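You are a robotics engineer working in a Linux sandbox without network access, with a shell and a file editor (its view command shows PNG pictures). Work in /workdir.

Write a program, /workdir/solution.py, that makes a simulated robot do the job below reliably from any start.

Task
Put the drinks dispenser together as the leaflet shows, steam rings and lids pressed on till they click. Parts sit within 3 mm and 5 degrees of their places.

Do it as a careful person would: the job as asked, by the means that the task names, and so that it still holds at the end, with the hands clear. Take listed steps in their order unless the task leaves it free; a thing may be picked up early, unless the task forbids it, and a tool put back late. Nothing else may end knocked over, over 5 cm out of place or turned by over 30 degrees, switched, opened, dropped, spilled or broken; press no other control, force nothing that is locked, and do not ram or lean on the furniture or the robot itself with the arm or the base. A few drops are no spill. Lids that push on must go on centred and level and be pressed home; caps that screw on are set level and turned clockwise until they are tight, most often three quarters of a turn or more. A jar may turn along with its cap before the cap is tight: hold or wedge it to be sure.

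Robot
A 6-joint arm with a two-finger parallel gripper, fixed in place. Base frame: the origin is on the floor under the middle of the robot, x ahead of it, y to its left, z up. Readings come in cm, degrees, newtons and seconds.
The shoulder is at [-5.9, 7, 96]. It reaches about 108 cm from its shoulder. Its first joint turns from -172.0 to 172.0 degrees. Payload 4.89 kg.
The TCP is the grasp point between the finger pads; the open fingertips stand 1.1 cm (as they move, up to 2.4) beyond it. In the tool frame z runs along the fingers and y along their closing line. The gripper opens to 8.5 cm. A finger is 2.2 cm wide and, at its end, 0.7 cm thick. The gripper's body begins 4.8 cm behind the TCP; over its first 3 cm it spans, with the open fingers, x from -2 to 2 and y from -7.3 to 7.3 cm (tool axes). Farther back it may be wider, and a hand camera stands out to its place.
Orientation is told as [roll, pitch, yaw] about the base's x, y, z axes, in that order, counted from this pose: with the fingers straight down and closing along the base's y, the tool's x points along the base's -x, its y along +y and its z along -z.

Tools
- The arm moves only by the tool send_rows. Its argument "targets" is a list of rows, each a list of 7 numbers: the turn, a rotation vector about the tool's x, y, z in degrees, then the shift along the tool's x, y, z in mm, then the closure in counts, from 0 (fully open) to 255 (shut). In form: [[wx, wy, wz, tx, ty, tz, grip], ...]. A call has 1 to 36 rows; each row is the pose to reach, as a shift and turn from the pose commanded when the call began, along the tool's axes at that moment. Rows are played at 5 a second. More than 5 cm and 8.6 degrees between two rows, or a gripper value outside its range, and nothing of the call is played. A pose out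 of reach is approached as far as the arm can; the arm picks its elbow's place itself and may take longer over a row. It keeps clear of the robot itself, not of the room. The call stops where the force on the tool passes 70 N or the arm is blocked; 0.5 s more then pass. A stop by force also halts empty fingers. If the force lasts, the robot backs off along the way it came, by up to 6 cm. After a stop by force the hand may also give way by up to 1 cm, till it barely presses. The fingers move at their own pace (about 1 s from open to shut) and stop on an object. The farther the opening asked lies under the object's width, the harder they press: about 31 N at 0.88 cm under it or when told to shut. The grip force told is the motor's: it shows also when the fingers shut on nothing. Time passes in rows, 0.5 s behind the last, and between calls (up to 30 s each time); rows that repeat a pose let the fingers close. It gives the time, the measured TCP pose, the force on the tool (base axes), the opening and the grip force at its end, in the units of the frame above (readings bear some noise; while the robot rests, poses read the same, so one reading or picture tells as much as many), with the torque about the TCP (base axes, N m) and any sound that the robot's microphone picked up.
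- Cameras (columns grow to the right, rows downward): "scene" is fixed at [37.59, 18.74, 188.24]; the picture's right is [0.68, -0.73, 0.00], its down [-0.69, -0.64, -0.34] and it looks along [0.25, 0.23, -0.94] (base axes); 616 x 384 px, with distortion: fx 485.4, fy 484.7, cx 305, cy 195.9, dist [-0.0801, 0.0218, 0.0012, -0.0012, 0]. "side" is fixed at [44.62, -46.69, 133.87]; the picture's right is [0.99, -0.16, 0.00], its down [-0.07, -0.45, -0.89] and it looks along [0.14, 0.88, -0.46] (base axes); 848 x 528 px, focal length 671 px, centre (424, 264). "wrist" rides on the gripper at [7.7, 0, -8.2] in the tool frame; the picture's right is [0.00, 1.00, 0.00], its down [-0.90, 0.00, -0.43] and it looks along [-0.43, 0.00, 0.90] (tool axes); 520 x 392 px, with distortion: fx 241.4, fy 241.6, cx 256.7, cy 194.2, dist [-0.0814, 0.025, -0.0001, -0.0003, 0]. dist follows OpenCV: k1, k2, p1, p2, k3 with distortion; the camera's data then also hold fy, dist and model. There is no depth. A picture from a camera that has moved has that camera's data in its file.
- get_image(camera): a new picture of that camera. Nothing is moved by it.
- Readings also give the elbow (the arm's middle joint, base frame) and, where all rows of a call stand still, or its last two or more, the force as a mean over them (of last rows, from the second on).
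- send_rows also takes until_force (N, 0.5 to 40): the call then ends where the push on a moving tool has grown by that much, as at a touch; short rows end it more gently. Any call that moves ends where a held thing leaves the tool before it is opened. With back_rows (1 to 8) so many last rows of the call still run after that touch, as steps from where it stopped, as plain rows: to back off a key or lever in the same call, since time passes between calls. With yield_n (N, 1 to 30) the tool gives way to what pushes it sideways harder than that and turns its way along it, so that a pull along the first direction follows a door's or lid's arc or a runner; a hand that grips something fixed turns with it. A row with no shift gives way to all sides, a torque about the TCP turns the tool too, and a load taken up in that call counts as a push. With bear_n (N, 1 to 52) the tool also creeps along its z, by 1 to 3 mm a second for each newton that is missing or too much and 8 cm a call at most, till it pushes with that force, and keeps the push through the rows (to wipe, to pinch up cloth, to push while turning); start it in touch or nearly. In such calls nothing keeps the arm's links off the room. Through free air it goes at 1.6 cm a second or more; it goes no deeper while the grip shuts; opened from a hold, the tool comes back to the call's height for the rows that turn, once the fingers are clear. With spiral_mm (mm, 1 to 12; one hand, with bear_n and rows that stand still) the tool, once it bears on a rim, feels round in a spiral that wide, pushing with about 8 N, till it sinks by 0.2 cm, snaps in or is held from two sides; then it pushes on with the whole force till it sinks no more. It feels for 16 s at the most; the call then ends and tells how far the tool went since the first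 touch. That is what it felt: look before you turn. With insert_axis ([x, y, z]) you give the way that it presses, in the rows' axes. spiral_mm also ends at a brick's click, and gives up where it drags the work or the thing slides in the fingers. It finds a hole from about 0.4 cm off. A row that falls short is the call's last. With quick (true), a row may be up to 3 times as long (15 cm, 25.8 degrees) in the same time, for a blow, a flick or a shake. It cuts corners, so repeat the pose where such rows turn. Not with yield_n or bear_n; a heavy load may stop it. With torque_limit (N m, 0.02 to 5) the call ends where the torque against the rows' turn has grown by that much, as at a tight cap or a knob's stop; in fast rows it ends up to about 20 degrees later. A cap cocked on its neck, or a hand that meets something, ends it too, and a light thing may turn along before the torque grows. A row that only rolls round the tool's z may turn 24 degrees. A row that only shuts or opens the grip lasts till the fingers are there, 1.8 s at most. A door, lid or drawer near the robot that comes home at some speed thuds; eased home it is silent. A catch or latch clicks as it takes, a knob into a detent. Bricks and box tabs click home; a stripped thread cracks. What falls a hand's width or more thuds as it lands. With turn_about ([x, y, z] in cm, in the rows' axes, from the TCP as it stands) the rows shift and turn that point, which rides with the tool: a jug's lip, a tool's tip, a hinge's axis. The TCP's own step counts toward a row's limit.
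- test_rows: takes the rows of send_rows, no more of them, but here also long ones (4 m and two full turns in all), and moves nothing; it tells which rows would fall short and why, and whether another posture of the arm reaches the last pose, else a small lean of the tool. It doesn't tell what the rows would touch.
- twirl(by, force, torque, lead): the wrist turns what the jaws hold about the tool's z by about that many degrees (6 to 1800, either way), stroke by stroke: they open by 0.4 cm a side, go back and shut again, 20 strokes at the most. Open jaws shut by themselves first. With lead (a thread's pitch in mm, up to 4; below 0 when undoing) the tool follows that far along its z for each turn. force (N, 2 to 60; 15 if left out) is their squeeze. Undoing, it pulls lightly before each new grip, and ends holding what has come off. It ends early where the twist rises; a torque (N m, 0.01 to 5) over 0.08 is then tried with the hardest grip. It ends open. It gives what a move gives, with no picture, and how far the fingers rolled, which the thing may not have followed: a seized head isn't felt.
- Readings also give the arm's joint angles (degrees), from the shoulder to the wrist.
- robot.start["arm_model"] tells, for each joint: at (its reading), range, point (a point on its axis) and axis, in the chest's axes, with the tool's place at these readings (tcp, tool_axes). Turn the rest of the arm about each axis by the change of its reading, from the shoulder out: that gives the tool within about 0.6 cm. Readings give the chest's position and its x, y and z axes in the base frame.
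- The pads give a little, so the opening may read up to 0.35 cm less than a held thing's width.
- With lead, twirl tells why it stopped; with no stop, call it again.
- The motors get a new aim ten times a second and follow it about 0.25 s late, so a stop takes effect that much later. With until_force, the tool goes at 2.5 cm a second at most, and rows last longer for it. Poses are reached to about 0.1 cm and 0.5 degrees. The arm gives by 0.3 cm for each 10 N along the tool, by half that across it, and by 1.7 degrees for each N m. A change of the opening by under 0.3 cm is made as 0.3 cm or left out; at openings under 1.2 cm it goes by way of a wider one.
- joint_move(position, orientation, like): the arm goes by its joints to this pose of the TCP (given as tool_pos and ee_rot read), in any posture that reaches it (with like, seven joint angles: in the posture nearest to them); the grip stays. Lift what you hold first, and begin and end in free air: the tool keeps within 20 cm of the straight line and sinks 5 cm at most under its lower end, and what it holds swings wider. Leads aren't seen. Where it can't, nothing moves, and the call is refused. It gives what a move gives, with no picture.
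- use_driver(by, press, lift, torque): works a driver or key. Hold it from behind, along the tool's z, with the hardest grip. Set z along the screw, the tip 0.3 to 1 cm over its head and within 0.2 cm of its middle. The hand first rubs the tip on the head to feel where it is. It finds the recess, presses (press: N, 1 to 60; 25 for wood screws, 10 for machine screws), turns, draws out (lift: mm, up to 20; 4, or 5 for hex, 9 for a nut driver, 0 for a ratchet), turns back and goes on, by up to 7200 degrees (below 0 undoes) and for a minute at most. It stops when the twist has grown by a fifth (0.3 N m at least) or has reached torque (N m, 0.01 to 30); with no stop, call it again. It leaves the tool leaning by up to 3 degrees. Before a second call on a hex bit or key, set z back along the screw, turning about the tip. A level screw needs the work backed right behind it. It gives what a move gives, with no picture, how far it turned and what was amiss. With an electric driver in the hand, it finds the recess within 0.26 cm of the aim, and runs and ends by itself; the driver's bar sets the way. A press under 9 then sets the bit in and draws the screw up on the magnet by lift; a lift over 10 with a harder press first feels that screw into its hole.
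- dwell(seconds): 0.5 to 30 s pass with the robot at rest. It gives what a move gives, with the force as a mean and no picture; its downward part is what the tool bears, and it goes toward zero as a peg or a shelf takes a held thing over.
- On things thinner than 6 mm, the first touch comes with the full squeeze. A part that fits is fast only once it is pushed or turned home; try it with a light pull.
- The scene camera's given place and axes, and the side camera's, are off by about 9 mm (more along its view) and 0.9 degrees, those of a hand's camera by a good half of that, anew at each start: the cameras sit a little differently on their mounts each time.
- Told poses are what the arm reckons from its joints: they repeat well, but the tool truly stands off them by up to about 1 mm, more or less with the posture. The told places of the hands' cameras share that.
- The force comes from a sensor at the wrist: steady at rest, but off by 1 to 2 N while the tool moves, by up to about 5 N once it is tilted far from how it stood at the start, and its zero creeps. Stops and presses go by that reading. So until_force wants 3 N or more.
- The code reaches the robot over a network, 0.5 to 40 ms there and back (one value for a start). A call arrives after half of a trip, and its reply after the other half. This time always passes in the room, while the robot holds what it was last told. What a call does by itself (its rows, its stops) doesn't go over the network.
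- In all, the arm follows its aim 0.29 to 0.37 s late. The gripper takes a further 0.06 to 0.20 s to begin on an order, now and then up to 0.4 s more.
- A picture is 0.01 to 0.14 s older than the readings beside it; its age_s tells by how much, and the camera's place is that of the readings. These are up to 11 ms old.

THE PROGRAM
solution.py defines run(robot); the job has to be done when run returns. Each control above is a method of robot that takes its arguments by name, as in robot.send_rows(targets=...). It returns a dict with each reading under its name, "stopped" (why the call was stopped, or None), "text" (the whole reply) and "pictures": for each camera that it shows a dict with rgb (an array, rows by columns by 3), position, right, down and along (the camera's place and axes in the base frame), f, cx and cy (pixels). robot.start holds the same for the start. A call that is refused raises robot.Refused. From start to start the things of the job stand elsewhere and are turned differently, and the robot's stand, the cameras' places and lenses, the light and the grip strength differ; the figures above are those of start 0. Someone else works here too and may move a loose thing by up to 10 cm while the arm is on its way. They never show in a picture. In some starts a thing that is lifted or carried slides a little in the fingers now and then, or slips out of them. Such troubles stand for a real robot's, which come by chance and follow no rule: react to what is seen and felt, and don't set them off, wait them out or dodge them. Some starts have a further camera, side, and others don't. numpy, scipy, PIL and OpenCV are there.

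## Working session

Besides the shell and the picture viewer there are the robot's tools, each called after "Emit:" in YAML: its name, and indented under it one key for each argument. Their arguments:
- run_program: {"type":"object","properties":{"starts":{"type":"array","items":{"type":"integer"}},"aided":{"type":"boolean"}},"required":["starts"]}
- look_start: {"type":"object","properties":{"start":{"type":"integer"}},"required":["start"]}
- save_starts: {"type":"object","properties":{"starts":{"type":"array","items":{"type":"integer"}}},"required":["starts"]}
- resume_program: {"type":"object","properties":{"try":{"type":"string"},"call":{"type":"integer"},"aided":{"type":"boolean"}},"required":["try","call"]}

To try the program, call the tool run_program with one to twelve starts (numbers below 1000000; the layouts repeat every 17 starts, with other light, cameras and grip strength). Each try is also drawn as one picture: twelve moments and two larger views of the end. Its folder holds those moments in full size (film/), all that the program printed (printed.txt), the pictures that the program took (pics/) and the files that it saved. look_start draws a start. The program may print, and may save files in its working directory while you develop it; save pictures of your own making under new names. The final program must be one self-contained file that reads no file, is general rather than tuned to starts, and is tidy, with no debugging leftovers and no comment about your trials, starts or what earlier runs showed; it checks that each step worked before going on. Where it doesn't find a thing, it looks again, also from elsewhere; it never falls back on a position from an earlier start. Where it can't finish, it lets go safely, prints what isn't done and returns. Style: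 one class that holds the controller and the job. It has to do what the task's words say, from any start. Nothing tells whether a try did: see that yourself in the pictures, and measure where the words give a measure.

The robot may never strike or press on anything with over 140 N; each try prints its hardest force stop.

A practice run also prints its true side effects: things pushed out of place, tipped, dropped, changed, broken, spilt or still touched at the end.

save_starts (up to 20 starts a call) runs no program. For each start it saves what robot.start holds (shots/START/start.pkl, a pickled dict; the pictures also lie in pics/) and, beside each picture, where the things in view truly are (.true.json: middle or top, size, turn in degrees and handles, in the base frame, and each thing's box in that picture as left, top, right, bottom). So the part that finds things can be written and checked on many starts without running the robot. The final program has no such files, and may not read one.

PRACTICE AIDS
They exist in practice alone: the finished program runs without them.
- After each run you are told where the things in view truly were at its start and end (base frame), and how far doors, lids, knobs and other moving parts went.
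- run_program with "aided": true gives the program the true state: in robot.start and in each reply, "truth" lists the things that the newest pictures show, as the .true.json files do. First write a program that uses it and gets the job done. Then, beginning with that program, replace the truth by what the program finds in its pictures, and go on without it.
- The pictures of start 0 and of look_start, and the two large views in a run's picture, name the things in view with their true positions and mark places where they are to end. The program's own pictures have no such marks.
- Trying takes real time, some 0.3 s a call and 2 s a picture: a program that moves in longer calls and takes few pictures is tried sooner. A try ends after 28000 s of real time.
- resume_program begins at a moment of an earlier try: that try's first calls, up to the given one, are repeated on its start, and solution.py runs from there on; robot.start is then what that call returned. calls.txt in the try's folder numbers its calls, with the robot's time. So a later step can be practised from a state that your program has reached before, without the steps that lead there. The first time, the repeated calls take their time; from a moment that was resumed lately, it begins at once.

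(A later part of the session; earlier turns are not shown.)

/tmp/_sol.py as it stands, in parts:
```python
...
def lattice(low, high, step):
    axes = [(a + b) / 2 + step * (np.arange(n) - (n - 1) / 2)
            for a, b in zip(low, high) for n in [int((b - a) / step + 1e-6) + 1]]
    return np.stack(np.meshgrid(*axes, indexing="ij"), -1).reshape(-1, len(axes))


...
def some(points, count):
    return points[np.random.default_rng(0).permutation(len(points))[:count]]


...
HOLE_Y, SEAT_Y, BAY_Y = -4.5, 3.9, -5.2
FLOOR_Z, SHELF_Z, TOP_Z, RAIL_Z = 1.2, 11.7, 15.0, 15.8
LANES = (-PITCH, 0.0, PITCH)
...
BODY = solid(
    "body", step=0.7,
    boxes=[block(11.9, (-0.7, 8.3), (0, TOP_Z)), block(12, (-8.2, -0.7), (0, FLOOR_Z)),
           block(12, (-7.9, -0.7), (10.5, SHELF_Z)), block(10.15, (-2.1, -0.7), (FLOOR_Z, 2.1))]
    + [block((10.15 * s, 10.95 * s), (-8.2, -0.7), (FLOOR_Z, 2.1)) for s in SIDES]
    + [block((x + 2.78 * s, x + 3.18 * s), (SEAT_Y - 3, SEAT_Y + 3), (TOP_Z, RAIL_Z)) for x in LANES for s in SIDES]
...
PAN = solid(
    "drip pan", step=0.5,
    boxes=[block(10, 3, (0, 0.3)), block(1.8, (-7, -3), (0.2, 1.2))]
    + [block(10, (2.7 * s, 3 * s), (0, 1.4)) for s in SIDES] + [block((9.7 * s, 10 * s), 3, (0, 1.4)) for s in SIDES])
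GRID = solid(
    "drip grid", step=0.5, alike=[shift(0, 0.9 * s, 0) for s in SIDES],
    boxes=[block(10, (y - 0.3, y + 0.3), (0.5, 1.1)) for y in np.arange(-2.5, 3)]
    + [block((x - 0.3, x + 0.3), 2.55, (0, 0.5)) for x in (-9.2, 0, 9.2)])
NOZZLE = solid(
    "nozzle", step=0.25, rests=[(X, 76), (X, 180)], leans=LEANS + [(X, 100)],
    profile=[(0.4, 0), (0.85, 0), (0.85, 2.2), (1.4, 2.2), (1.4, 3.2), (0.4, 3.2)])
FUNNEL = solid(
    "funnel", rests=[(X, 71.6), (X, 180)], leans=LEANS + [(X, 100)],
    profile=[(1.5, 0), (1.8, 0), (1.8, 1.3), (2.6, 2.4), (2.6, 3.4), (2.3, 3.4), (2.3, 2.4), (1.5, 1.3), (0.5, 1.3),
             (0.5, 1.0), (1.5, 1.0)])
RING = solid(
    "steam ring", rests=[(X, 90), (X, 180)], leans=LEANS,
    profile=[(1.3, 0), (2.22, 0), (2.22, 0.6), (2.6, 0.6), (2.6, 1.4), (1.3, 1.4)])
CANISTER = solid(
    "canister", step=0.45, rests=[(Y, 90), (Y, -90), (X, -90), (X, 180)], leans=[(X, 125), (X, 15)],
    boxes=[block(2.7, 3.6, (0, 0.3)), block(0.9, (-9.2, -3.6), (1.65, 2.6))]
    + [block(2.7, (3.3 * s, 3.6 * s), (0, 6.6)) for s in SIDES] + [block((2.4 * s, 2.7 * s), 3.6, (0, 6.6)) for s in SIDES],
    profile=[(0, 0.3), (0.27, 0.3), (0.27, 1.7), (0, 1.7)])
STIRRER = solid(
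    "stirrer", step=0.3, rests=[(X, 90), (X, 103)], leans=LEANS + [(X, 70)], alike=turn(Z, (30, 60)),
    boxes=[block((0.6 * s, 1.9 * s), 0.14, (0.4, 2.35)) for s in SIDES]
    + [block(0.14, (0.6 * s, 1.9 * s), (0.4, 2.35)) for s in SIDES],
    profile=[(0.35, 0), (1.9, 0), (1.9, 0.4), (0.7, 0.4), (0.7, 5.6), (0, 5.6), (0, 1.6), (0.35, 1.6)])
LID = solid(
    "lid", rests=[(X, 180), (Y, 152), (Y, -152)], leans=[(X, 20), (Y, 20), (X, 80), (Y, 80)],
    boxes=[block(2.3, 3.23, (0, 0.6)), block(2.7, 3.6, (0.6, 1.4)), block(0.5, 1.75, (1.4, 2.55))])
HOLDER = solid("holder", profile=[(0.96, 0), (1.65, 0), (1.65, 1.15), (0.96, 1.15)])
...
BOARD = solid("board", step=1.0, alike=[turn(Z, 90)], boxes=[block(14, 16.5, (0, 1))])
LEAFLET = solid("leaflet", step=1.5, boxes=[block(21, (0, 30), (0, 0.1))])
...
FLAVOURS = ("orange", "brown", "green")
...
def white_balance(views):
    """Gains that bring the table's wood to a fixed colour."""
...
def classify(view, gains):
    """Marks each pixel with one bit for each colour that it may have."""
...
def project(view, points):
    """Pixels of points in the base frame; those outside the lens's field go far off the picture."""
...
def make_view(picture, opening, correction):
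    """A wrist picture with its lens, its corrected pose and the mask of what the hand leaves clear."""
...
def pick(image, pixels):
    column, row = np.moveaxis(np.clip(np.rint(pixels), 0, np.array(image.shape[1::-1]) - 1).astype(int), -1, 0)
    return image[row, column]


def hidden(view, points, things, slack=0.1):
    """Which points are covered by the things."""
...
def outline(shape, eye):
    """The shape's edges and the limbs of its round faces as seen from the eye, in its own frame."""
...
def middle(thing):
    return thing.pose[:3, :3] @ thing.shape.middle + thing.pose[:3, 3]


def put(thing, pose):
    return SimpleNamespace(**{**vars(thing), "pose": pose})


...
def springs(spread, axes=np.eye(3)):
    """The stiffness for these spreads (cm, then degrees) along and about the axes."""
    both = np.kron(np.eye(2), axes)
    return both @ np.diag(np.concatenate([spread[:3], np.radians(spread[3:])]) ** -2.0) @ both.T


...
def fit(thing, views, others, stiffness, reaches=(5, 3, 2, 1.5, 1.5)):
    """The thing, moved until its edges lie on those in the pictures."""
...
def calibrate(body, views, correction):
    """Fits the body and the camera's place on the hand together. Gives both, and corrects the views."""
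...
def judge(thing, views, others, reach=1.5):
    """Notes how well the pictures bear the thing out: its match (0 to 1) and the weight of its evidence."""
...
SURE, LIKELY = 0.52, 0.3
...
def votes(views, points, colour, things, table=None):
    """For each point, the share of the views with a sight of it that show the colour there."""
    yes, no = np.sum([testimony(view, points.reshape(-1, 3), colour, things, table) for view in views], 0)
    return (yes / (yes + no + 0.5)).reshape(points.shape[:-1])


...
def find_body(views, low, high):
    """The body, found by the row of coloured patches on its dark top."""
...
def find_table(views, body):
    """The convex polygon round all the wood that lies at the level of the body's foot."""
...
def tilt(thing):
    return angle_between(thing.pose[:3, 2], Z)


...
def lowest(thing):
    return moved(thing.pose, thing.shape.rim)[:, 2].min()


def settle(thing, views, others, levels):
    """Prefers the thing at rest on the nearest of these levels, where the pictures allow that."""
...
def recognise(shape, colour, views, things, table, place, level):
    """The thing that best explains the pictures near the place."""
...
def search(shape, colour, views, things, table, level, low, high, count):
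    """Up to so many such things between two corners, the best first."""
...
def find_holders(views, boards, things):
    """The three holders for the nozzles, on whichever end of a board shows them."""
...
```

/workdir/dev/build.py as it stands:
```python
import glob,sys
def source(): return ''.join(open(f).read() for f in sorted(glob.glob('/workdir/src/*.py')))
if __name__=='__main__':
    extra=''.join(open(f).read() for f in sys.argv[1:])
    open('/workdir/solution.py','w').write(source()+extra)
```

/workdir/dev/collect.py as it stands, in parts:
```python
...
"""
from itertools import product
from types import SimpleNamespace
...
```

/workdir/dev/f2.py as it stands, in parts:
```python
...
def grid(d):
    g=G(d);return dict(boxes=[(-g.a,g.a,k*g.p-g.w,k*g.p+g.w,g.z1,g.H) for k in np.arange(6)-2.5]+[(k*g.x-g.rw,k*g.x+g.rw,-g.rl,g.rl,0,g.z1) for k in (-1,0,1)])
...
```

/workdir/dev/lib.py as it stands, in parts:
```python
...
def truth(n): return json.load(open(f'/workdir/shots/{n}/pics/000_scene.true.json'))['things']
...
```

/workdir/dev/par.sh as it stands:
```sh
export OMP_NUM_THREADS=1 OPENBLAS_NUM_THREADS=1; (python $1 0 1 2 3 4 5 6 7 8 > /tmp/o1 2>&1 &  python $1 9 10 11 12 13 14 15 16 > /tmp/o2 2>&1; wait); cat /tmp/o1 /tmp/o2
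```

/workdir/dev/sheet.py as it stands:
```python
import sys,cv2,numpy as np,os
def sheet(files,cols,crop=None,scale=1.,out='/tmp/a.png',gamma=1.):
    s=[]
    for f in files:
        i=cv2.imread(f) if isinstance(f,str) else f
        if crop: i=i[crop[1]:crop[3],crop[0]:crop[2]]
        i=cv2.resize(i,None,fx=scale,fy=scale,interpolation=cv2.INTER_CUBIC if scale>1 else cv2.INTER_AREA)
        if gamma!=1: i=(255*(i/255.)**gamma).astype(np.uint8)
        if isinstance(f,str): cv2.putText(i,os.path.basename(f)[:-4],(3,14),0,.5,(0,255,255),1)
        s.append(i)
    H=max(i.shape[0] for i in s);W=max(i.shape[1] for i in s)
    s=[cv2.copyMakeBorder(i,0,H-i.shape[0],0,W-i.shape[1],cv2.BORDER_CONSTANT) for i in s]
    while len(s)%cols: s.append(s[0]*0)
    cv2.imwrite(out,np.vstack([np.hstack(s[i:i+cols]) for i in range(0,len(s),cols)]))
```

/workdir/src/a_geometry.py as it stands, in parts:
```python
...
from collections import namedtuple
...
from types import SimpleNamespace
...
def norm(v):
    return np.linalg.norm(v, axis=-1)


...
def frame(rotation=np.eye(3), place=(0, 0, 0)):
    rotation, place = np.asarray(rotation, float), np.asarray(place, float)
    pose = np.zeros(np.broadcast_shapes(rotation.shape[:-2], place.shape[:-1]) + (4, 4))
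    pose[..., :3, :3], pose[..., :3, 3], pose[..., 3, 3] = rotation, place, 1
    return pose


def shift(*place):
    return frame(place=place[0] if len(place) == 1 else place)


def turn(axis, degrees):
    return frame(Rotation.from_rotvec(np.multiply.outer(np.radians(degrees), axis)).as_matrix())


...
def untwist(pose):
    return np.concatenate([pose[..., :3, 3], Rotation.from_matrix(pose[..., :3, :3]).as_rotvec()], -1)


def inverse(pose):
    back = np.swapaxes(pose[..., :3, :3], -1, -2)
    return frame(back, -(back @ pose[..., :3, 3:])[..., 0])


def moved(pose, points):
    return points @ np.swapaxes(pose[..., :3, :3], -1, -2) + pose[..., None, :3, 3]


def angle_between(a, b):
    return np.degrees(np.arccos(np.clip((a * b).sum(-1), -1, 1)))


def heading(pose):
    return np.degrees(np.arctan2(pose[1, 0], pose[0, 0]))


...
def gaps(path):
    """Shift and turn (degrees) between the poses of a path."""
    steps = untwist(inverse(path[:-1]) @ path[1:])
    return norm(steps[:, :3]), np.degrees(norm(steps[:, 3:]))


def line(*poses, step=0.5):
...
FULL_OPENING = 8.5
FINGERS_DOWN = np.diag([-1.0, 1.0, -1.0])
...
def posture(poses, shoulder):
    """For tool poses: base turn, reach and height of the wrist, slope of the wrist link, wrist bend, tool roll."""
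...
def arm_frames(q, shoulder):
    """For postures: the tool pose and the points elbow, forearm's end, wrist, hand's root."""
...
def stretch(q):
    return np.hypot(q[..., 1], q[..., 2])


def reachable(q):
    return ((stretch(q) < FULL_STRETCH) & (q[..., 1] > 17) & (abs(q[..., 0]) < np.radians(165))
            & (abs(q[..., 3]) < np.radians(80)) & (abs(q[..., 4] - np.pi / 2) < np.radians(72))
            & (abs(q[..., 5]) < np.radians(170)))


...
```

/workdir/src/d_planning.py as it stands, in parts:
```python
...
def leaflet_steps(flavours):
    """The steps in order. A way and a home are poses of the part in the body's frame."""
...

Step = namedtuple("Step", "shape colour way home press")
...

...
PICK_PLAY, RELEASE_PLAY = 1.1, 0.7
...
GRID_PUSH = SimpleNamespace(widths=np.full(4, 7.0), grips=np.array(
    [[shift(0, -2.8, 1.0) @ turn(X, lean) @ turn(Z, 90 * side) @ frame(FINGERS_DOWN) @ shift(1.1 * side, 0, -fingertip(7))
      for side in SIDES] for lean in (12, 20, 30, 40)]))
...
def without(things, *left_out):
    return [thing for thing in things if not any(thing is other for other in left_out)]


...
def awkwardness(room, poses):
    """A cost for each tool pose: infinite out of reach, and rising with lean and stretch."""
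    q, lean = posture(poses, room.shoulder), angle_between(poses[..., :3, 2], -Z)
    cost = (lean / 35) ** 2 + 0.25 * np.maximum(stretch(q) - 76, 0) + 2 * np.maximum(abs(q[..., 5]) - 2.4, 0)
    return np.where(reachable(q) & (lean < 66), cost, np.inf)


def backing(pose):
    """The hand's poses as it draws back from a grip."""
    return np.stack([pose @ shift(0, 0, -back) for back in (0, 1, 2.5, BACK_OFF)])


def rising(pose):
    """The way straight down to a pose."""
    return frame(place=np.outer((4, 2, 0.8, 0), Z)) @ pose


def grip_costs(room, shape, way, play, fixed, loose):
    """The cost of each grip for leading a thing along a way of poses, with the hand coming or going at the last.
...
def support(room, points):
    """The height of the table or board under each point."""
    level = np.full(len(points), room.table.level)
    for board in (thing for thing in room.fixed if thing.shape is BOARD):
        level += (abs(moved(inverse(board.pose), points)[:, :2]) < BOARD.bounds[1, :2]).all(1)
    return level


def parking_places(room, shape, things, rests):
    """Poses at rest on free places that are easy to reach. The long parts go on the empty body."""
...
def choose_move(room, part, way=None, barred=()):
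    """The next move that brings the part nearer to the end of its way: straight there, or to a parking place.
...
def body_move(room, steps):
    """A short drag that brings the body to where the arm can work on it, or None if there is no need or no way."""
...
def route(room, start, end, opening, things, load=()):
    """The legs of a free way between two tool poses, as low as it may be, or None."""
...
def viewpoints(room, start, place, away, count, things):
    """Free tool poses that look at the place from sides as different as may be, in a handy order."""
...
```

```bash
cd /workdir; cat > src/e_job.py <<'E'


# ---------------------------------------------------------------- the controller and the job

SQUEEZE = 0.9
TOUCH, PRESS = 5, 34
CONFIRMED = 0.42
WANTED = ([(CANISTER, colour, 1) for colour in FLAVOURS[::-1]] + [(LID, colour, 1) for colour in FLAVOURS[::-1]]
          + [(RING, "blue", 3), (NOZZLE, "red", 3), (PAN, "grey", 1), (GRID, "grey", 1), (FUNNEL, "white", 3),
             (STIRRER, "white", 3)])


def paced(path):
    """The rows for a fine path: as long as rows may be, easing in and out."""
    far, swing = gaps(path)
    travel = np.concatenate([[0], np.cumsum(np.maximum(far / 4.4, swing / 7.6))])
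    speeds = np.minimum(1, 0.4 * (1 + np.minimum(np.arange(count := int(travel[-1] + 2.6)), np.arange(count)[::-1])))
    return path[np.searchsorted(travel, np.cumsum(speeds) / speeds.sum() * travel[-1]).clip(0, len(path) - 1)]


def misfit(part, home):
    """How far the part is from its home pose: in cm, and in degrees that matter for its shape."""
    off = inverse(home) @ part.pose
    swing = angle_between(off[:3, 2], Z)
    if not part.shape.round:
        swing = max(swing, angle_between(off[:3, 0], part.shape.spins[:, :3, 0]).min())
    return norm(moved(off, part.shape.middle[None])[0] - part.shape.middle), swing


class Assembler:
    """Drives the arm, keeps a model of the table up to date and works through the leaflet.

    A step that goes amiss raises RuntimeError; the hand is then freed and the step is begun again.
    """

    def __init__(self, robot):
        self.robot = robot
        shoulder = np.add(robot.start["chest position"], robot.start["arm_model"]["point"][0])
        self.room = SimpleNamespace(shoulder=shoulder, table=SimpleNamespace(level=-np.inf), body=None, fixed=[], loose=[])
        self.correction, self.gains = np.eye(4), None
        self.opening = FULL_OPENING
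        self.held = None
        self.seated, self.barred = [], []
        self.note(robot.start)
        self.aim = self.pose

    @property
    def things(self):
        return self.room.fixed + self.room.loose

    def covers(self, *left_out):
        """The things that may hide others."""
        return [thing for thing in without(self.things, *left_out) if thing.shape is not BOARD]

    # ------------------------------------------------------------ moving

    def note(self, reply):
        turned = Rotation.from_euler("xyz", reply["ee_rot"], degrees=True).as_matrix()
        self.reply, self.pose, self.width = reply, frame(turned @ FINGERS_DOWN, reply["tool_pos"]), reply["gripper_width"]

    def play(self, poses, **options):
        """Sends tool poses as rows. Tells whether all of them were played."""
        closure = float(np.clip(255 * (1 - self.opening / FULL_OPENING), 0, 255))
        while len(poses):
            steps = untwist(inverse(self.aim) @ np.array(poses[:36]))
            count = int(np.cumprod(norm(steps[:, 3:]) < 2.9).sum())
            rows = [[*np.degrees(step[3:]).tolist(), *(10 * step[:3]).tolist(), closure] for step in steps[:count]]
            self.note(self.robot.send_rows(targets=rows, **options))
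            if self.reply["stopped"] or "out of reach" in self.reply["text"] or "bear_n" in options:
                self.aim = self.pose
                return False
            self.aim, poses = poses[count - 1], poses[count:]
        return True

    def set_opening(self, opening):
        opening = min(opening, FULL_OPENING)
        if opening != self.opening:
            self.opening = opening
            self.play([self.aim] * 2)

    def steady(self):
        """Lets the arm come to rest, and takes out what is left between its aim and its pose."""
        target = self.aim
        for _ in range(2):
            far, swing = gaps(np.array([self.pose, target]))
            if far[0] < 0.04 and swing[0] < 0.2:
                break
            self.play([self.aim])
            self.aim = self.pose
            self.play([*line(self.pose, target, step=1.5)[1:], target])

    def slide(self, *poses, step=1.2):
        """Goes straight through the poses."""
        return self.play(line(self.aim, *poses, step=step)[1:])

    def feel(self, *poses, step=0.45):
        """Goes straight through the poses and stops at a touch. Gives how far short of the last one it ended."""
        self.play(line(self.aim, *poses, step=step)[1:], until_force=TOUCH)
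        return norm(poses[-1][:3, 3] - self.pose[:3, 3])

    def travel(self, target, opening=None):
        """Goes by a free way to a pose in free air, and arrives with this opening."""
        if opening is not None:
            self.set_opening(min(opening, self.opening))
        load = moved(self.held.in_hand, some(self.held.shape.rim, 150)) if self.held else ()
        legs = route(self.room, self.aim, target, self.width, without(self.things, self.held), load)
        if legs is None:
            raise RuntimeError("no free way")
        if not self.play([*(pose for leg in legs for pose in paced(leg)), target, target]):
            raise RuntimeError("stopped on the way")
        if opening is not None:
            self.set_opening(opening)

    # ------------------------------------------------------------ looking

    def picture(self):
        return self.robot.get_image(camera="wrist")["pictures"]["wrist"], self.width

    def develop(self, pictures):
        views = [make_view(picture, width, self.correction) for picture, width in pictures]
        if self.gains is None:
            self.gains = white_balance(views)
        for view in views:
            classify(view, self.gains)
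        return views

    def snap(self):
        return self.develop([self.picture()])

    def pictures_from(self, poses):
        pictures = []
        for pose in poses:
            with suppress(RuntimeError):
                self.travel(pose, FULL_OPENING)
                pictures.append(self.picture())
        return pictures

    def pictures_of(self, place, away, count):
        return self.pictures_from(viewpoints(self.room, self.aim, place, away, count, self.things))

    def watched_place(self):
        """Where the scene camera looks, a little under the shoulder's height."""
        scene = self.robot.start["pictures"]["scene"]
        eye, along = np.array(scene["position"]), np.array(scene["along"])
        return eye + along * (self.room.shoulder[2] - 20 - eye[2]) / along[2]

    def survey(self, turn_number):
        """Pictures from two arcs over the table; each turn takes them from other places."""
        ahead = self.watched_place() - self.room.shoulder
        yaws = np.degrees(np.arctan2(ahead[1], ahead[0])) + np.linspace(-40, 40, 6) * (1, 1.2, 0.8)[turn_number % 3]
        poses = np.array([shift(self.room.shoulder + 11 * Z) @ turn(Z, yaw) @ shift(reach * X) @ turn(Z, roll) @ frame(FINGERS_DOWN)
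                          for reach, arc in ((62, yaws), (82, yaws[::-1])) for yaw in arc
                          for roll in [(0, 70, -70)[turn_number % 3]]])
        return self.pictures_from(poses[reachable(posture(poses, self.room.shoulder))])

    def search_table(self, shape, colour, views, count):
        table = self.room.table
        return search(shape, colour, views, self.covers(), table, table.level, table.low, table.high, count)

    def take_stock(self):
        """Finds the body, sets the hand's camera right on it, and then finds all else."""
        room, pictures, centre = self.room, [], self.watched_place()
        for turn_number in range(3):
            pictures += self.survey(turn_number)
            views = self.develop(pictures)
            body = find_body(views, centre - (65, 65, 0), centre + (65, 65, 25))
            if body and body.match > 0.4:
                break
        else:
            return False
        room.body, room.fixed, room.table = body, [body], find_table(views, body)
        room.fixed += self.search_table(LEAFLET, "paper", views, 1)
        close = self.pictures_of(body.pose[:3, 3] + 13 * Z, 26, 7)
        for _ in range(2):
            fitted, self.correction = calibrate(body, self.develop(close), self.correction)
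            body.pose = fitted.pose
        views = self.develop(pictures + close)
        room.fixed, room.table = [body], find_table(views, body)
        room.fixed += self.search_table(LEAFLET, "paper", views, 1)
        for turn_number in (1, 2, 3):
            for shape, colour, count in WANTED:
                count -= len(self.loose_parts(shape, colour))
                room.loose += self.search_table(shape, colour, views, count) if count else []
            if turn_number == 3 or len(room.loose) == sum(count for _, _, count in WANTED):
                break
            views += self.develop(self.survey(turn_number))
        boards = self.search_table(BOARD, "board", views, 2)
        room.fixed += boards + find_holders(views, boards, self.covers())
        patches = moved(body.pose, np.array([lattice((x - 1, SEAT_Y - 1, TOP_Z), (x + 1, SEAT_Y + 1, TOP_Z), 1) for x in LANES]))
        shares = {colour: votes(views, patches, colour, []).mean(1) for colour in FLAVOURS}
        self.flavours = max(permutations(FLAVOURS), key=lambda order: sum(shares[c][i] for i, c in enumerate(order)))
        return True

    def loose_parts(self, shape, colour):
        return [part for part in self.room.loose if part.shape is shape and part.colour == colour]

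    def refit(self, thing, views):
        """The thing as it shows in the views, near where it was thought to be."""
        others, reaches = self.covers(thing), (8, 6, 4, 3, 2, 1.5, 1.5)
        if thing.flat:
            seen = judge(fit(thing, views, others, springs((1, 1, 0.005, 0.03, 0.03, 10)), reaches), views, others)
            if len(views) == 1 or seen.match > SURE + 0.1:
                return seen
        if len(views) == 1:
            return judge(fit(thing, views, others, springs((0.3, 0.3, 0.08, 3, 3, 8)), reaches), views, others)
        free = fit(thing, views, others, springs((1, 1, 0.5, 8, 8, 15)), reaches)
        free = settle(free, views, others, support(self.room, middle(free)[None]))
        return max(free, seen, key=lambda t: t.match) if thing.flat else free

    def refit_body(self, views):
        """Brings the body, and what is seated on it, up to date. Tells whether it shows where it was thought to be."""
        body, others = self.room.body, self.covers(self.room.body)
        seen = judge(fit(body, views, others, springs((0.5, 0.5, 0.06, 0.1, 0.1, 3)), (6, 4, 3, 2, 1.5, 1.5)), views, others)
        if seen.match > 0.3:
            change = seen.pose @ inverse(body.pose)
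            for thing in [body] + self.seated:
                thing.pose = change @ thing.pose
        return seen.match > 0.3

    def adopt(self, thing, seen):
        thing.pose, thing.flat, thing.match = seen.pose, seen.flat, seen.match

    def locate(self, part):
        """Brings the part and its neighbours up to date; where it isn't found, looks ever farther afield."""
        room, place = self.room, middle(part)
        views = self.develop(self.pictures_of(place, 17 + 0.8 * part.shape.radius, 2))
        if not views:
            raise RuntimeError("no sight of the part")
        for other in without(room.loose, part):
            if norm(middle(other) - place) < part.shape.radius + other.shape.radius + 6:
                seen = self.refit(other, views)
                if seen.match > CONFIRMED + 0.08:
                    self.adopt(other, seen)
        seen, others = self.refit(part, views), self.covers(part)
        level = room.table.level if lowest(part) < room.table.level + 3 else lowest(part) - 0.5
        if seen.match < SURE + 0.08:
            seen = max(seen, recognise(part.shape, part.colour, views, others, room.table, place, level), key=lambda t: t.evidence)
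        if seen.match < CONFIRMED:
            views += self.develop(self.pictures_of(place, 30, 4))
            seen = max([self.refit(part, views)] + search(part.shape, part.colour, views, others, room.table, room.table.level,
                                                          place[:2] - 18, place[:2] + 18, 1), key=lambda t: t.match)
        if seen.match < CONFIRMED - 0.07:
            room.loose = without(room.loose, part)
            raise RuntimeError("part not found")
        self.adopt(part, seen)

    # ------------------------------------------------------------ handling

    def grasp(self, part, move):
        """Closes the fingers on the part, after a last look at it."""
        self.travel(backing(part.pose @ move.grip)[-1], move.width + PICK_PLAY)
        self.steady()
        if part is self.room.body:
            self.refit_body(self.snap())
        else:
            seen = self.refit(part, self.snap())
            if seen.match < CONFIRMED - 0.07 or norm(middle(seen) - middle(part)) > 0.7:
                raise RuntimeError("the part isn't where it was")
            self.adopt(part, seen)
        way = backing(part.pose @ move.grip)
        self.slide(way[-1])
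        if self.feel(way[0]) < 0.25:
            self.steady()
            self.set_opening(max(move.width - SQUEEZE, 0))
            if -0.45 < self.width - move.width < 0.3:
                self.held, part.in_hand = part, inverse(move.grip)
                return
        self.barred.append(way[0])
        self.let_go(move.width + PICK_PLAY)
        raise RuntimeError("no hold on the part")

    def let_go(self, opening):
        """Opens the fingers and draws the hand back."""
        if self.held:
            self.held.pose, self.held = self.pose @ self.held.in_hand, None
        self.set_opening(opening)
        self.slide(backing(self.aim)[-1])

    def check_hold(self):
        if self.width < self.opening + 0.3:
            self.held = None
            raise RuntimeError("the part slipped out")

    def sight_hold(self):
        """Measures in one picture how the held part sits in the fingers and where the body is. Gives that view."""
        self.steady()
        self.check_hold()
        part, views = self.held, self.snap()
        part.pose, axes = self.pose @ part.in_hand, self.pose[:3, :3]
        tries = [judge(fit(part, views, [], springs(spread, axes), reaches), views, []) for spread, reaches in (
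            ((0.15, 0.05, 0.08, 0.7, 2, 0.7), (6, 4, 3, 2, 1.5, 1.5)), ((0.6, 0.05, 0.6, 1, 10, 1), (24, 18, 12, 8, 5, 3, 2, 1.5)))]
        seen = tries[1] if tries[1].match > tries[0].match + 0.05 else tries[0]
        if seen.match > LIKELY:
            part.pose, part.in_hand = seen.pose, inverse(self.pose) @ seen.pose
        self.refit_body(views)
        return views

    def park(self, way):
        """Sets the held part down at the end of a way."""
        part = self.held
        self.travel(way[0] @ inverse(part.in_hand))
        self.sight_hold()
        tool = way @ inverse(part.in_hand)
        self.feel(tool[-2])
        self.feel(shift(-0.12 * Z) @ tool[-1], step=0.12)
        self.let_go(self.width + PICK_PLAY)
        part.pose, part.flat = way[-1], True

    def insert(self, step, spin):
        """Leads the held part home. Tells whether it got there."""
        part, body = self.held, self.room.body
        self.travel(body.pose @ step.way[0] @ spin @ inverse(part.in_hand))
        for _ in range(3):
            views = self.sight_hold()
            home = body.pose @ self.seat_offset(step, views)
            way = home @ step.way @ spin @ inverse(part.in_hand)
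            if not np.isfinite(awkwardness(self.room, way).max()):
                break
            if self.lead_in(step, way):
                return True
            self.slide(*way[-2::-1], step=0.6)
        return False

    def seat_offset(self, step, views):
        """How the seated part that takes this one has used its play, in the body's frame."""
        body = self.room.body
        for base in self.seated:
            if base.shape is BASES.get(step.shape) and norm(base.step.home[:2, 3] - step.home[:2, 3]) < 1:
                others = self.covers(base)
                seen = fit(base, views, others, springs((0.08, 0.08, 0.02, 0.1, 0.1, 1)), (4, 3, 2, 1.5, 1.5))
                if judge(seen, views, others).match > LIKELY:
                    base.pose = seen.pose
                off = inverse(body.pose) @ base.pose
                yaw = 0 if base.shape.round else heading(off)
                return shift(*off[:2, 3], 0) @ turn(Z, yaw) @ shift(*-step.home[:2, 3], 0)
        return np.eye(4)

    def lead_in(self, step, way):
        """Follows the tool's way by touch, feels round where the part catches, and presses those parts that click."""
        if self.feel(way[0], way[1]) > 0.3:
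            return False
        self.steady()
        if step.shape is PAN:
            return self.feel(way[2], step=0.15) < 0.25 and self.feel(way[3], step=0.15) < 0.2
        short = self.feel(shift(-0.1 * Z) @ way[-1], step=0.2 if step.shape is STIRRER else 0.12)
        if step.shape is GRID or short < 0.25 and not step.press:
            return short < 0.4
        down = (-Z @ self.pose[:3, :3]).tolist()
        self.play([self.aim] * 5, bear_n=PRESS if step.press else 8, spiral_mm=3, insert_axis=down)
        if step.press:
            return "click" in self.reply["text"]
        return self.feel(shift(*self.pose[:2, 3] - way[-1][:2, 3], -0.1) @ way[-1], step=0.15) < 0.25

    def push_grid(self, grid, home):
        """Slides the grid back along the pan with the fingertips, until its ribs drop in."""
        off = inverse(home) @ grid.pose
        way = home @ frame(place=[(0, 0, 0), (0, off[1, 3] - 1.2, 0)])
        costs = grip_costs(self.room, GRID_PUSH, way, 0, self.room.fixed, without(self.room.loose, grid))
        if costs.min() > 20:
            raise RuntimeError("no room to push the grid")
        end, start = way @ GRID_PUSH.grips.reshape(-1, 4, 4)[costs.argmin()]
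        self.travel(backing(start)[-1], GRID_PUSH.widths[0])
        self.steady()
        if self.feel(start) < 0.3:
            self.feel(end, step=0.15)
            self.slide(start)
        self.slide(backing(start)[-1])
        grid.pose, grid.flat = home, True

    def fetch(self, part, way=None):
        """Picks the part up for its way, after putting aside what blocks that. Gives the move that it was taken for."""
        self.locate(part)
        move = choose_move(self.room, part, way, self.barred)
        if move is None:
            raise RuntimeError("no grip on the part")
        if move.blockers and way is not None:
            self.park(self.fetch(move.blockers[0]).way)
            return self.fetch(part, way)
        self.grasp(part, move)
        self.slide(shift(4 * Z) @ self.aim, step=0.8)
        self.check_hold()
        return move

    def free_hand(self):
        """Sets down whatever is held, on a free place if there is a way to one."""
        part = self.held
        if part and self.width > self.opening + 0.3:
            single = SimpleNamespace(grips=(part.shape.spins @ inverse(part.in_hand))[None], widths=np.array([self.width]))
            others = without(self.things, part)
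            places = parking_places(self.room, part.shape, others, part.shape.rests)
            costs = np.array([grip_costs(self.room, single, rising(place), PICK_PLAY, others, [])[0] for place in places])
            if np.isfinite(costs.min(initial=np.inf)):
                place, spin = np.unravel_index(costs.argmin(), costs.shape)
                self.park(rising(places[place] @ part.shape.spins[spin]))
            else:
                self.feel(shift(-4 * Z) @ self.aim, step=0.3)
                self.let_go(self.width + PICK_PLAY)
        self.held = None

    # ------------------------------------------------------------ the job

    def bring_body_in_reach(self, steps):
        """Drags the body nearer where the arm couldn't work on it as it stands."""
        body = self.room.body
        move = body_move(self.room, steps)
        if move is None:
            return True
        for blocker in move.blockers:
            self.park(self.fetch(blocker).way)
        self.grasp(body, move)
        start, end = move.way @ move.grip
        self.slide(shift(0.3 * Z) @ self.aim, shift(0.3 * Z) @ end, step=0.6)
        self.slide(end, step=0.1)
        self.let_go(move.width + PICK_PLAY)
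        views = self.develop(self.pictures_of(middle(body) + 5 * Z, 26, 3))
        body.pose = fit(body, views, self.covers(body), springs((3, 3, 0.1, 0.02, 0.02, 10)), (16, 12, 9, 6, 4, 3)).pose
        self.refit_body(views)
        return False

    def next_part(self, step):
        """The part that is to go in next: one that has been begun with, else the nearest. Searches if none is known."""
        parts = self.loose_parts(step.shape, step.colour)
        for turn_number in range(0 if parts else 3):
            parts = self.search_table(step.shape, step.colour, self.develop(self.survey(turn_number)), 1)
            self.room.loose += parts
            if parts:
                break
        home = (self.room.body.pose @ step.home)[:3, 3]
        return min(parts, key=lambda part: norm(middle(part) - home) - 100 * (getattr(part, "step", None) is step), default=None)

    def is_home(self, part, step):
        far, swing = misfit(part, self.room.body.pose @ step.home)
        return far < 0.25 and swing < 4

    def work_on(self, step):
        """One move toward the end of a step. Tells whether the step is done."""
        room, part = self.room, self.next_part(step)
        if part is None:
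            raise RuntimeError("part not found")
        part.step = step
        move = self.fetch(part, room.body.pose @ step.way)
        if not move.final:
            self.park(move.way)
            return False
        if not self.insert(step, move.spin):
            raise RuntimeError("the part didn't go in")
        self.let_go(move.width + RELEASE_PLAY)
        if step.shape is GRID:
            self.push_grid(part, room.body.pose @ step.home)
        part.pose, part.flat = room.body.pose @ step.home @ move.spin, False
        self.steady()
        views = self.snap()
        self.refit_body(views)
        seen = self.refit(part, views)
        if seen.match < LIKELY or not self.is_home(seen, step):
            self.locate(part)
            if not self.is_home(part, step):
                return False
        else:
            self.adopt(part, seen)
        room.loose, room.fixed, self.seated = without(room.loose, part), room.fixed + [part], self.seated + [part]
        return True

    def persist(self, work, tries):
        """Repeats the work until it is done."""
        for _ in range(tries):
            try:
                if work():
                    return True
            except (RuntimeError, self.robot.Refused):
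                with suppress(RuntimeError, self.robot.Refused):
                    self.free_hand()
        return False

    def assemble(self):
        """Does the job. Gives the names of what isn't done."""
        if not self.take_stock():
            return ["everything: the dispenser's body wasn't found"]
        steps = leaflet_steps(self.flavours)
        self.persist(partial(self.bring_body_in_reach, steps), 4)
        for number, step in enumerate(steps):
            if not self.persist(partial(self.work_on, step), 10):
                return [f"{left.colour} {left.shape.name}" for left in steps[number:]]
        return []

    def finish(self):
        """Leaves the hand empty, open and well above the work."""
        with suppress(RuntimeError, self.robot.Refused):
            self.free_hand()
            q = posture(self.pose, self.room.shoulder)
            self.travel(arm_frames(np.array([q[0], 50, 38, 0, np.pi / 2, q[5]]), self.room.shoulder)[0], FULL_OPENING)


def run(robot):
    assembler = Assembler(robot)
    left = assembler.assemble()
    assembler.finish()
    print("Not done: " + ", ".join(left) if left else "The dispenser is assembled.")
E
python - <<'E'
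p='/workdir/src/a_geometry.py'; s=open(p).read()
s=s.replace('from itertools import product','from contextlib import suppress\nfrom functools import partial\nfrom itertools import permutations, product'); open(p,'w').write(s)
p='/workdir/src/d_planning.py'; s=open(p).read()
s=s.replace('Step = namedtuple("Step", "shape colour way home press")','Step = namedtuple("Step", "shape colour way home press")\nBASES = {GRID: PAN, FUNNEL: NOZZLE, RING: FUNNEL, STIRRER: CANISTER, LID: CANISTER}')
s=s.replace('BASES = {GRID: PAN, FUNNEL: NOZZLE, RING: FUNNEL, STIRRER: CANISTER, LID: CANISTER}','BASES = {GRID.name: PAN, FUNNEL.name: NOZZLE, RING.name: FUNNEL, STIRRER.name: CANISTER, LID.name: CANISTER}')
open(p,'w').write(s)
p='/workdir/src/e_job.py'; s=open(p).read(); s=s.replace('BASES.get(step.shape)','BASES.get(step.shape.name)'); open(p,'w').write(s)
E
```

```text
(no output)
```

```bash
cd /workdir
cat > dev/trace.py <<'E'


# ---- development tracing
import json, os, pickle, time, traceback
np.set_printoptions(precision=2, suppress=True, linewidth=200)
CFG = json.load(open('/workdir/dev/cfg.json'))
_S = SimpleNamespace(calls=0, pics=0, job=None, truth=[], n=0, t0=time.time(), notes=[])
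_SH = {s.name: s for s in (BODY, PAN, GRID, NOZZLE, FUNNEL, RING, CANISTER, STIRRER, LID, LEAFLET, BOARD, HOLDER)}
def log(*a):
    with open('log.txt', 'a') as f: print(f"{_S.job.reply['t']:6.1f} c{_S.calls}", *a, file=f)
def pp(T): return np.r_[T[:3, 3], Rotation.from_matrix(T[:3, :3]).as_euler('xyz', degrees=True)].round(2)
def nm(t): return t.shape.name.split()[-1]
def err(t):
    c = [np.array(x['centre']) - middle(t) for x in _S.truth if nm(t) in x['name']]
    c = min(c, key=norm, default=None)
    return '' if c is None or norm(c) > 2.5 else f'true{c}'
def show(tag, views, things):
    os.makedirs('dbg', exist_ok=True)
    for view in views[:2]:
        _S.n += 1; im = cv2.resize(np.uint8(255 * (view.rgb[:, :, ::-1] / 255) ** .75), None, fx=2, fy=2, interpolation=cv2.INTER_CUBIC)
        for t, c in zip(things, [(255, 0, 255), (0, 255, 255), (0, 255, 0)]):
            e = outline(t.shape, moved(inverse(t.pose), view.pose[None, :3, 3])[0]); P = moved(t.pose, e[:, 0]); u = project(view, P)
            k = pick(view.clear, u) & ~hidden(view, P, [t] + [o for o in _S.job.covers() if o.shape is not t.shape or norm(middle(o) - middle(t)) > 2])
            for p in 2 * u[k] + .5: cv2.circle(im, tuple((p * 16).astype(int).tolist()), 14, c, -1, cv2.LINE_AA, 4)
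        cv2.imwrite(f'dbg/{_S.n:03}_{tag}.jpg', im)
    return f'#{_S.n}'
def keep(tag, views, things, **more):
    if CFG.get('keep'):
        with open('views.pkl', 'ab') as f: pickle.dump(dict(tag=tag, n=_S.n, views=[v.source for v in views], correction=_S.job.correction, gains=_S.job.gains, things=[(t.shape.name, t.colour, t.pose) for t in things], room=[(t.shape.name, t.colour, t.pose) for t in _S.job.things], truth=_S.truth, **more), f)
class Spy:
    def __init__(s, robot): s.r, s.start, s.Refused = robot, robot.start, robot.Refused
    def get_image(s, **k):
        _S.calls += 1; r = s.r.get_image(**k); _S.truth = r.get('truth', []); _S.truth = _S.truth.get('things', []) if isinstance(_S.truth, dict) else _S.truth; return r
    def send_rows(s, **k):
        _S.calls += 1
        try: r = s.r.send_rows(**k)
        except s.Refused as e: log('REFUSED', e); raise
        extra = [l for l in r['text'].split('\n') if l.split(':')[0] not in ('t', 'tool_pos', 'ee_rot', 'ft_force', 'moment', 'gripper_width', 'gripper_force', 'joint angles', 'elbow', 'chest position', 'chest axes', 'truth') and l.strip()]
        if extra and (r['stopped'] or any(w in ' '.join(extra) for w in ('sound', 'reach', 'click', 'thud')) or 'bear_n' in k or CFG.get('verbose')): log('   >', {a: b for a, b in k.items() if a in ('until_force', 'bear_n')}, ' | '.join(extra)[:330], np.array(r['ft_force']))
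        return r
def wrap(name):
    def deco(f):
        old = getattr(Assembler, name); setattr(Assembler, name, lambda self, *a, **k: f(self, partial(old, self), *a, **k))
    return deco
_make_view = make_view
def make_view(p, w, c):
    v = _make_view(p, w, c); v.source = (p, w); return v
@wrap('refit')
def _(j, old, t, views):
    r = old(t, views); log(' refit', nm(t), len(views), f'm{r.match:.2f}', 'flat' if r.flat else f'tilt{tilt(r):.0f}', middle(r) - middle(t), err(r), show('refit_' + nm(t), views, [r]) if len(views) == 1 or r.match < .55 else ''); keep('refit', views, [r]); return r
@wrap('refit_body')
def _(j, old, views):
    a = j.room.body.pose; r = old(views); log(' body', r, pp(inverse(a) @ j.room.body.pose)[[0, 1, 2, 5]], f'm{judge(put(j.room.body, j.room.body.pose), views, j.covers(j.room.body)).match:.2f}'); return r
@wrap('sight_hold')
def _(j, old):
    t = j.held; a = t.in_hand; v = old(); m = put(t, t.in_hand); m0 = put(t, a)
    log(' hold', nm(t), f'm{judge(put(t, t.pose), v, []).match:.2f} w{j.width}', middle(m) - middle(m0), np.degrees(untwist(t.in_hand @ inverse(a))[3:]), err(t), show('hold_' + nm(t), v, [t, j.room.body])); keep('hold', v, [t, j.room.body], tool=j.pose, before=a); return v
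@wrap('feel')
def _(j, old, *p, **k):
    r = old(*p, **k)
    if r > .15: log(f' feel short {r:.2f}', p[-1][:3, 3] - j.pose[:3, 3])
    return r
@wrap('lead_in')
def _(j, old, step, way):
    r = old(step, way); log(' lead_in', r, 'tool-way', (j.pose[:3, 3] - way[-1][:3, 3]) @ j.room.body.pose[:3, :3]); return r
@wrap('seat_offset')
def _(j, old, *a):
    r = old(*a); log(' seat', pp(r)[[0, 1, 5]]); return r
@wrap('grasp')
def _(j, old, t, m):
    T = t.pose @ m.grip; log('grasp', nm(t), t.colour, f"final={getattr(m, 'final', 0)} cost{getattr(m, 'cost', 0):.1f} w{m.width} lean{angle_between(T[:3, 2], -Z):.0f} phi{angle_between(m.grip[:3, 2], -Z):.0f} st{stretch(posture(T, j.room.shoulder)):.0f}"); old(t, m); log(' width', j.width)
@wrap('is_home')
def _(j, old, t, step):
    r = old(t, step); log(' home?', r, pp(inverse(j.room.body.pose @ step.home) @ t.pose)); return r
def pack(j, steps):
    T = j.things; f = lambda t: dict(shape=t.shape.name, colour=t.colour, pose=t.pose, flat=getattr(t, 'flat', False), match=getattr(t, 'match', 0), step=next((i for i, s in enumerate(steps) if s is getattr(t, 'step', None)), None), seated=any(t is s for s in j.seated))
    return dict(fixed=[f(t) for t in j.room.fixed], loose=[f(t) for t in j.room.loose], table=j.room.table, correction=j.correction, gains=j.gains, flavours=j.flavours, opening=j.opening, calls=_S.calls, shoulder=j.room.shoulder, scene={k: v for k, v in j.robot.start['pictures']['scene'].items() if k != 'rgb'})
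_steps = leaflet_steps
def leaflet_steps(f):
    _S.steps = _steps(f); j = _S.job
    for t in j.things:
        if isinstance(getattr(t, 'step', None), int): t.step = _S.steps[t.step]
    return _S.steps[len(j.seated):CFG.get('stop', 20)] if j.seated else _S.steps
@wrap('take_stock')
def _(j, old):
    if CFG.get('resume'):
        d = pickle.load(open(CFG['resume'], 'rb')); g = lambda x: SimpleNamespace(**{**x, 'shape': _SH[x['shape']]})
        j.room.fixed, j.room.loose, j.room.table = [g(x) for x in d['fixed']], [g(x) for x in d['loose']], d['table']; j.room.body = j.room.fixed[0]
        j.seated = [t for t in j.room.fixed if t.seated]; j.correction, j.gains, j.flavours, j.opening, _S.calls = d['correction'], d['gains'], d['flavours'], d['opening'], d['calls']; return True
    r = old(); log('stock', r, pp(j.correction), *[f'{nm(t)}:{getattr(t, "match", 0):.2f}' + (f't{tilt(t):.0f}' if tilt(t) > 3 else '') for t in j.things]); return r
@wrap('bring_body_in_reach')
def _(j, old, steps):
    if j.seated: return True
    r = old(steps); log('body in reach', r); return r
@wrap('work_on')
def _(j, old, step):
    i = next(i for i, s in enumerate(_S.steps) if s is step)
    if i >= CFG.get('stop', 20): return True
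    if not os.path.exists(f'state{i}.pkl'): pickle.dump(pack(j, _S.steps), open(f'state{i}.pkl', 'wb'))
    log(f'== step {i} {step.shape.name} real{time.time() - _S.t0:.0f}'); _S.tries = getattr(_S, 'tries', 0) + 1
    try: r = old(step)
    except RuntimeError as e:
        log('!!', e); _S.notes.append(f'{i}:{e}')
        if len(_S.notes) > CFG.get('errors', 99): raise KeyboardInterrupt
        raise
    return r
_run = run
def run(robot):
    spy = Spy(robot)
    if CFG.get('resume'):
        d = pickle.load(open(CFG['resume'], 'rb')); spy.start = dict(robot.start); spy.start['arm_model'] = dict(point=[d['shoulder'] - robot.start['chest position']]); spy.start['pictures'] = dict(scene=d['scene'])
    init = Assembler.__init__
    def start(self, r): _S.job = self; init(self, r)
    Assembler.__init__ = start
    try: _run(spy)
    except KeyboardInterrupt: print('ABORT')
    except Exception: print(traceback.format_exc()[-900:])
    print(f"t{_S.job.reply['t']:.0f} real{time.time() - _S.t0:.0f}", '; '.join(_S.notes)[:500])
E
echo '{"stop":3,"errors":2,"keep":1,"verbose":0}' > dev/cfg.json; python dev/build.py dev/trace.py; python -c "import solution"
```

```text
(no output)
```

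Emit:
run_program:
  starts: [14]
  aided: true

```text
start 14: the program ran to its end; ended at 176 s after 98 calls; force stops 0; side effects: none; picture: runs/012_start14/film.png
truly, at the start (base frame, cm): drinks dispenser body middle [57.6, 50.3, 81.9], turned -51.0 degrees; drip pan middle [81.9, 30.3, 75.7], turned -45.0 degrees; drip grid middle [73.7, 23.5, 75.5], turned -45.0 degrees; red nozzle middle [69.4, 38.7, 76.6], turned -120.0 degrees; mixing funnel middle [62.5, 25.0, 76.7], turned -45.0 degrees; orange canister middle [44.5, 65.1, 78.3], turned -45.0 degrees; powder stirrer middle [24.0, 80.0, 76.8], turned 141.0 degrees; red nozzle middle [89.8, 16.8, 75.6], turned -122.0 degrees; mixing funnel middle [68.9, 18.7, 76.7], turned -45.0 degrees; cocoa canister middle [38.2, 71.4, 78.3], turned -45.0 degrees; powder stirrer middle [28.2, 62.4, 77.8], turned -137.0 degrees; red nozzle middle [74.9, 11.1, 76.6], turned 48.0 degrees; mixing funnel middle [81.6, 8.6, 75.7], turned -107.0 degrees; tea canister middle [31.8, 77.8, 78.3], turned -45.0 degrees; powder stirrer middle [40.8, 36.8, 76.8], turned 64.0 degrees; steam ring middle [57.7, 20.2, 75.7], turned -45.0 degrees
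truly, at the end (base frame, cm): drinks dispenser body middle [57.6, 50.3, 81.9], turned -51.0 degrees; drip pan middle [81.9, 30.3, 75.7], turned -45.0 degrees; drip grid middle [73.7, 23.5, 75.5], turned -45.0 degrees; red nozzle middle [69.4, 38.7, 76.6], turned -120.0 degrees; mixing funnel middle [62.5, 25.0, 76.7], turned -45.0 degrees; orange canister middle [44.5, 65.1, 78.3], turned -45.0 degrees; powder stirrer middle [24.0, 80.0, 76.8], turned 141.0 degrees; red nozzle middle [89.8, 16.8, 75.6], turned -122.0 degrees; mixing funnel middle [68.9, 18.7, 76.7], turned -45.0 degrees; cocoa canister middle [38.2, 71.4, 78.3], turned -45.0 degrees; powder stirrer middle [28.2, 62.4, 77.8], turned -137.0 degrees; red nozzle middle [74.9, 11.1, 76.6], turned 48.0 degrees; mixing funnel middle [81.6, 8.6, 75.7], turned -107.0 degrees; tea canister middle [31.8, 77.8, 78.3], turned -45.0 degrees; powder stirrer middle [40.8, 36.8, 76.8], turned 64.0 degrees; steam ring middle [57.7, 20.2, 75.7], turned -45.0 degrees
ABORT
t176 real258 0:part not found; 0:no grip on the part; 0:no grip on the part
```

```bash
cd /workdir/runs/012_start14; cat log.txt; ls . dbg; cd ../../dev; python -c "
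from sheet import sheet; import glob
sheet(sorted(glob.glob('../runs/012_start14/dbg/*'))[:6],3,scale=.6)"
```

```text
  55.5 c38 stock True [-0.16  0.63 -0.1  -0.19  0.29 -0.16] body:0.64 leaflet:0.78t60 board:0.64 board:0.42 holder:0.44 holder:0.59 holder:0.52 canister:0.47 canister:0.46 canister:0.44 lid:0.44 lid:0.49t11 lid:0.44 ring:0.51 ring:0.57 ring:0.46t15 nozzle:0.51 nozzle:0.36 nozzle:0.36 pan:0.37 grid:0.47 funnel:0.57 funnel:0.54 funnel:0.55 stirrer:0.53 stirrer:0.51 stirrer:0.51
  55.5 c38 body in reach True
  55.5 c38 == step 0 drip pan real133
  92.0 c42  refit nozzle 2 m0.51 flat [ 0.07 -0.17  0.  ] true[-0.05 -0.1   0.09] #2
  92.0 c42  refit nozzle 2 m0.40 tilt7 [ 0.15 -0.1  -0.19] true[0.02 0.01 0.28] #4
  92.0 c42  refit grid 2 m0.64 flat [ 0.09 -0.05  0.  ] true[0.03 0.07 0.04] 
  92.0 c42  refit funnel 2 m0.50 flat [-0.15 -0.27  0.  ] true[0.06 0.14 0.09] #6
  92.0 c42  refit funnel 2 m0.55 flat [-0.1  -0.15  0.  ] true[0.05 0.08 0.09] 
  92.0 c42  refit pan 2 m0.45 tilt4 [ 0.02 -0.15 -0.23] true[-0.16 -0.13  0.31] #8
 104.2 c50  refit pan 6 m0.35 flat [-0.02 -0.03 -0.  ] true[-0.12 -0.24  0.09] #10
 104.2 c50 !! part not found
 104.2 c50 == step 0 drip pan real171
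 143.8 c78  refit nozzle 2 m0.57 flat [-0.04  0.08 -0.  ] true[-0.01 -0.18  0.09] 
 143.8 c78  refit nozzle 2 m0.49 flat [ 0.09 -0.05 -0.  ] true[ 0.09 -0.03  0.09] #12
 143.8 c78  refit grid 2 m0.51 flat [-0.08  0.07  0.  ] true[0.11 0.   0.04] #14
 143.8 c78  refit funnel 2 m0.50 flat [ 0.    0.02 -0.  ] true[0.05 0.06 0.09] #16
 143.8 c78  refit pan 2 m0.34 flat [ 0.07 -0.01 -0.  ] true[-0.15 -0.33  0.09] #18
 156.2 c86  refit pan 6 m0.35 flat [ 0.04 -0.01  0.  ] true[-0.12 -0.33  0.09] #20
 156.2 c86 !! no grip on the part
 156.2 c86 == step 0 drip pan real235
 163.3 c90  refit nozzle 2 m0.41 flat [-0.02  0.   -0.  ] true[ 0.01 -0.18  0.09] #22
 163.3 c90  refit nozzle 2 m0.61 flat [ 0.08 -0.15 -0.  ] true[0.1  0.07 0.09] 
 163.3 c90  refit grid 2 m0.50 flat [ 0.06 -0.05  0.  ] true[0.05 0.06 0.04] #24
 163.3 c90  refit funnel 2 m0.62 flat [ 0.03  0.   -0.  ] true[0.02 0.06 0.09] 
 163.3 c90  refit pan 2 m0.35 flat [0.05 0.03 0.  ] true[-0.18 -0.37  0.09] #26
 176.1 c98  refit pan 6 m0.36 flat [ 0. -0.  0.] true[-0.13 -0.33  0.09] #28
 176.1 c98 !! no grip on the part
.:
calls.txt
dbg
film
film.png
log.txt
pics
printed.txt
solution.py
state0.pkl
views.pkl

dbg:
001_refit_nozzle.jpg
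002_refit_nozzle.jpg
003_refit_nozzle.jpg
004_refit_nozzle.jpg
005_refit_funnel.jpg
006_refit_funnel.jpg
007_refit_pan.jpg
008_refit_pan.jpg
009_refit_pan.jpg
010_refit_pan.jpg
011_refit_nozzle.jpg
012_refit_nozzle.jpg
013_refit_grid.jpg
014_refit_grid.jpg
015_refit_funnel.jpg
016_refit_funnel.jpg
017_refit_pan.jpg
018_refit_pan.jpg
019_refit_pan.jpg
020_refit_pan.jpg
021_refit_nozzle.jpg
022_refit_nozzle.jpg
023_refit_grid.jpg
024_refit_grid.jpg
025_refit_pan.jpg
026_refit_pan.jpg
027_refit_pan.jpg
028_refit_pan.jpg
```

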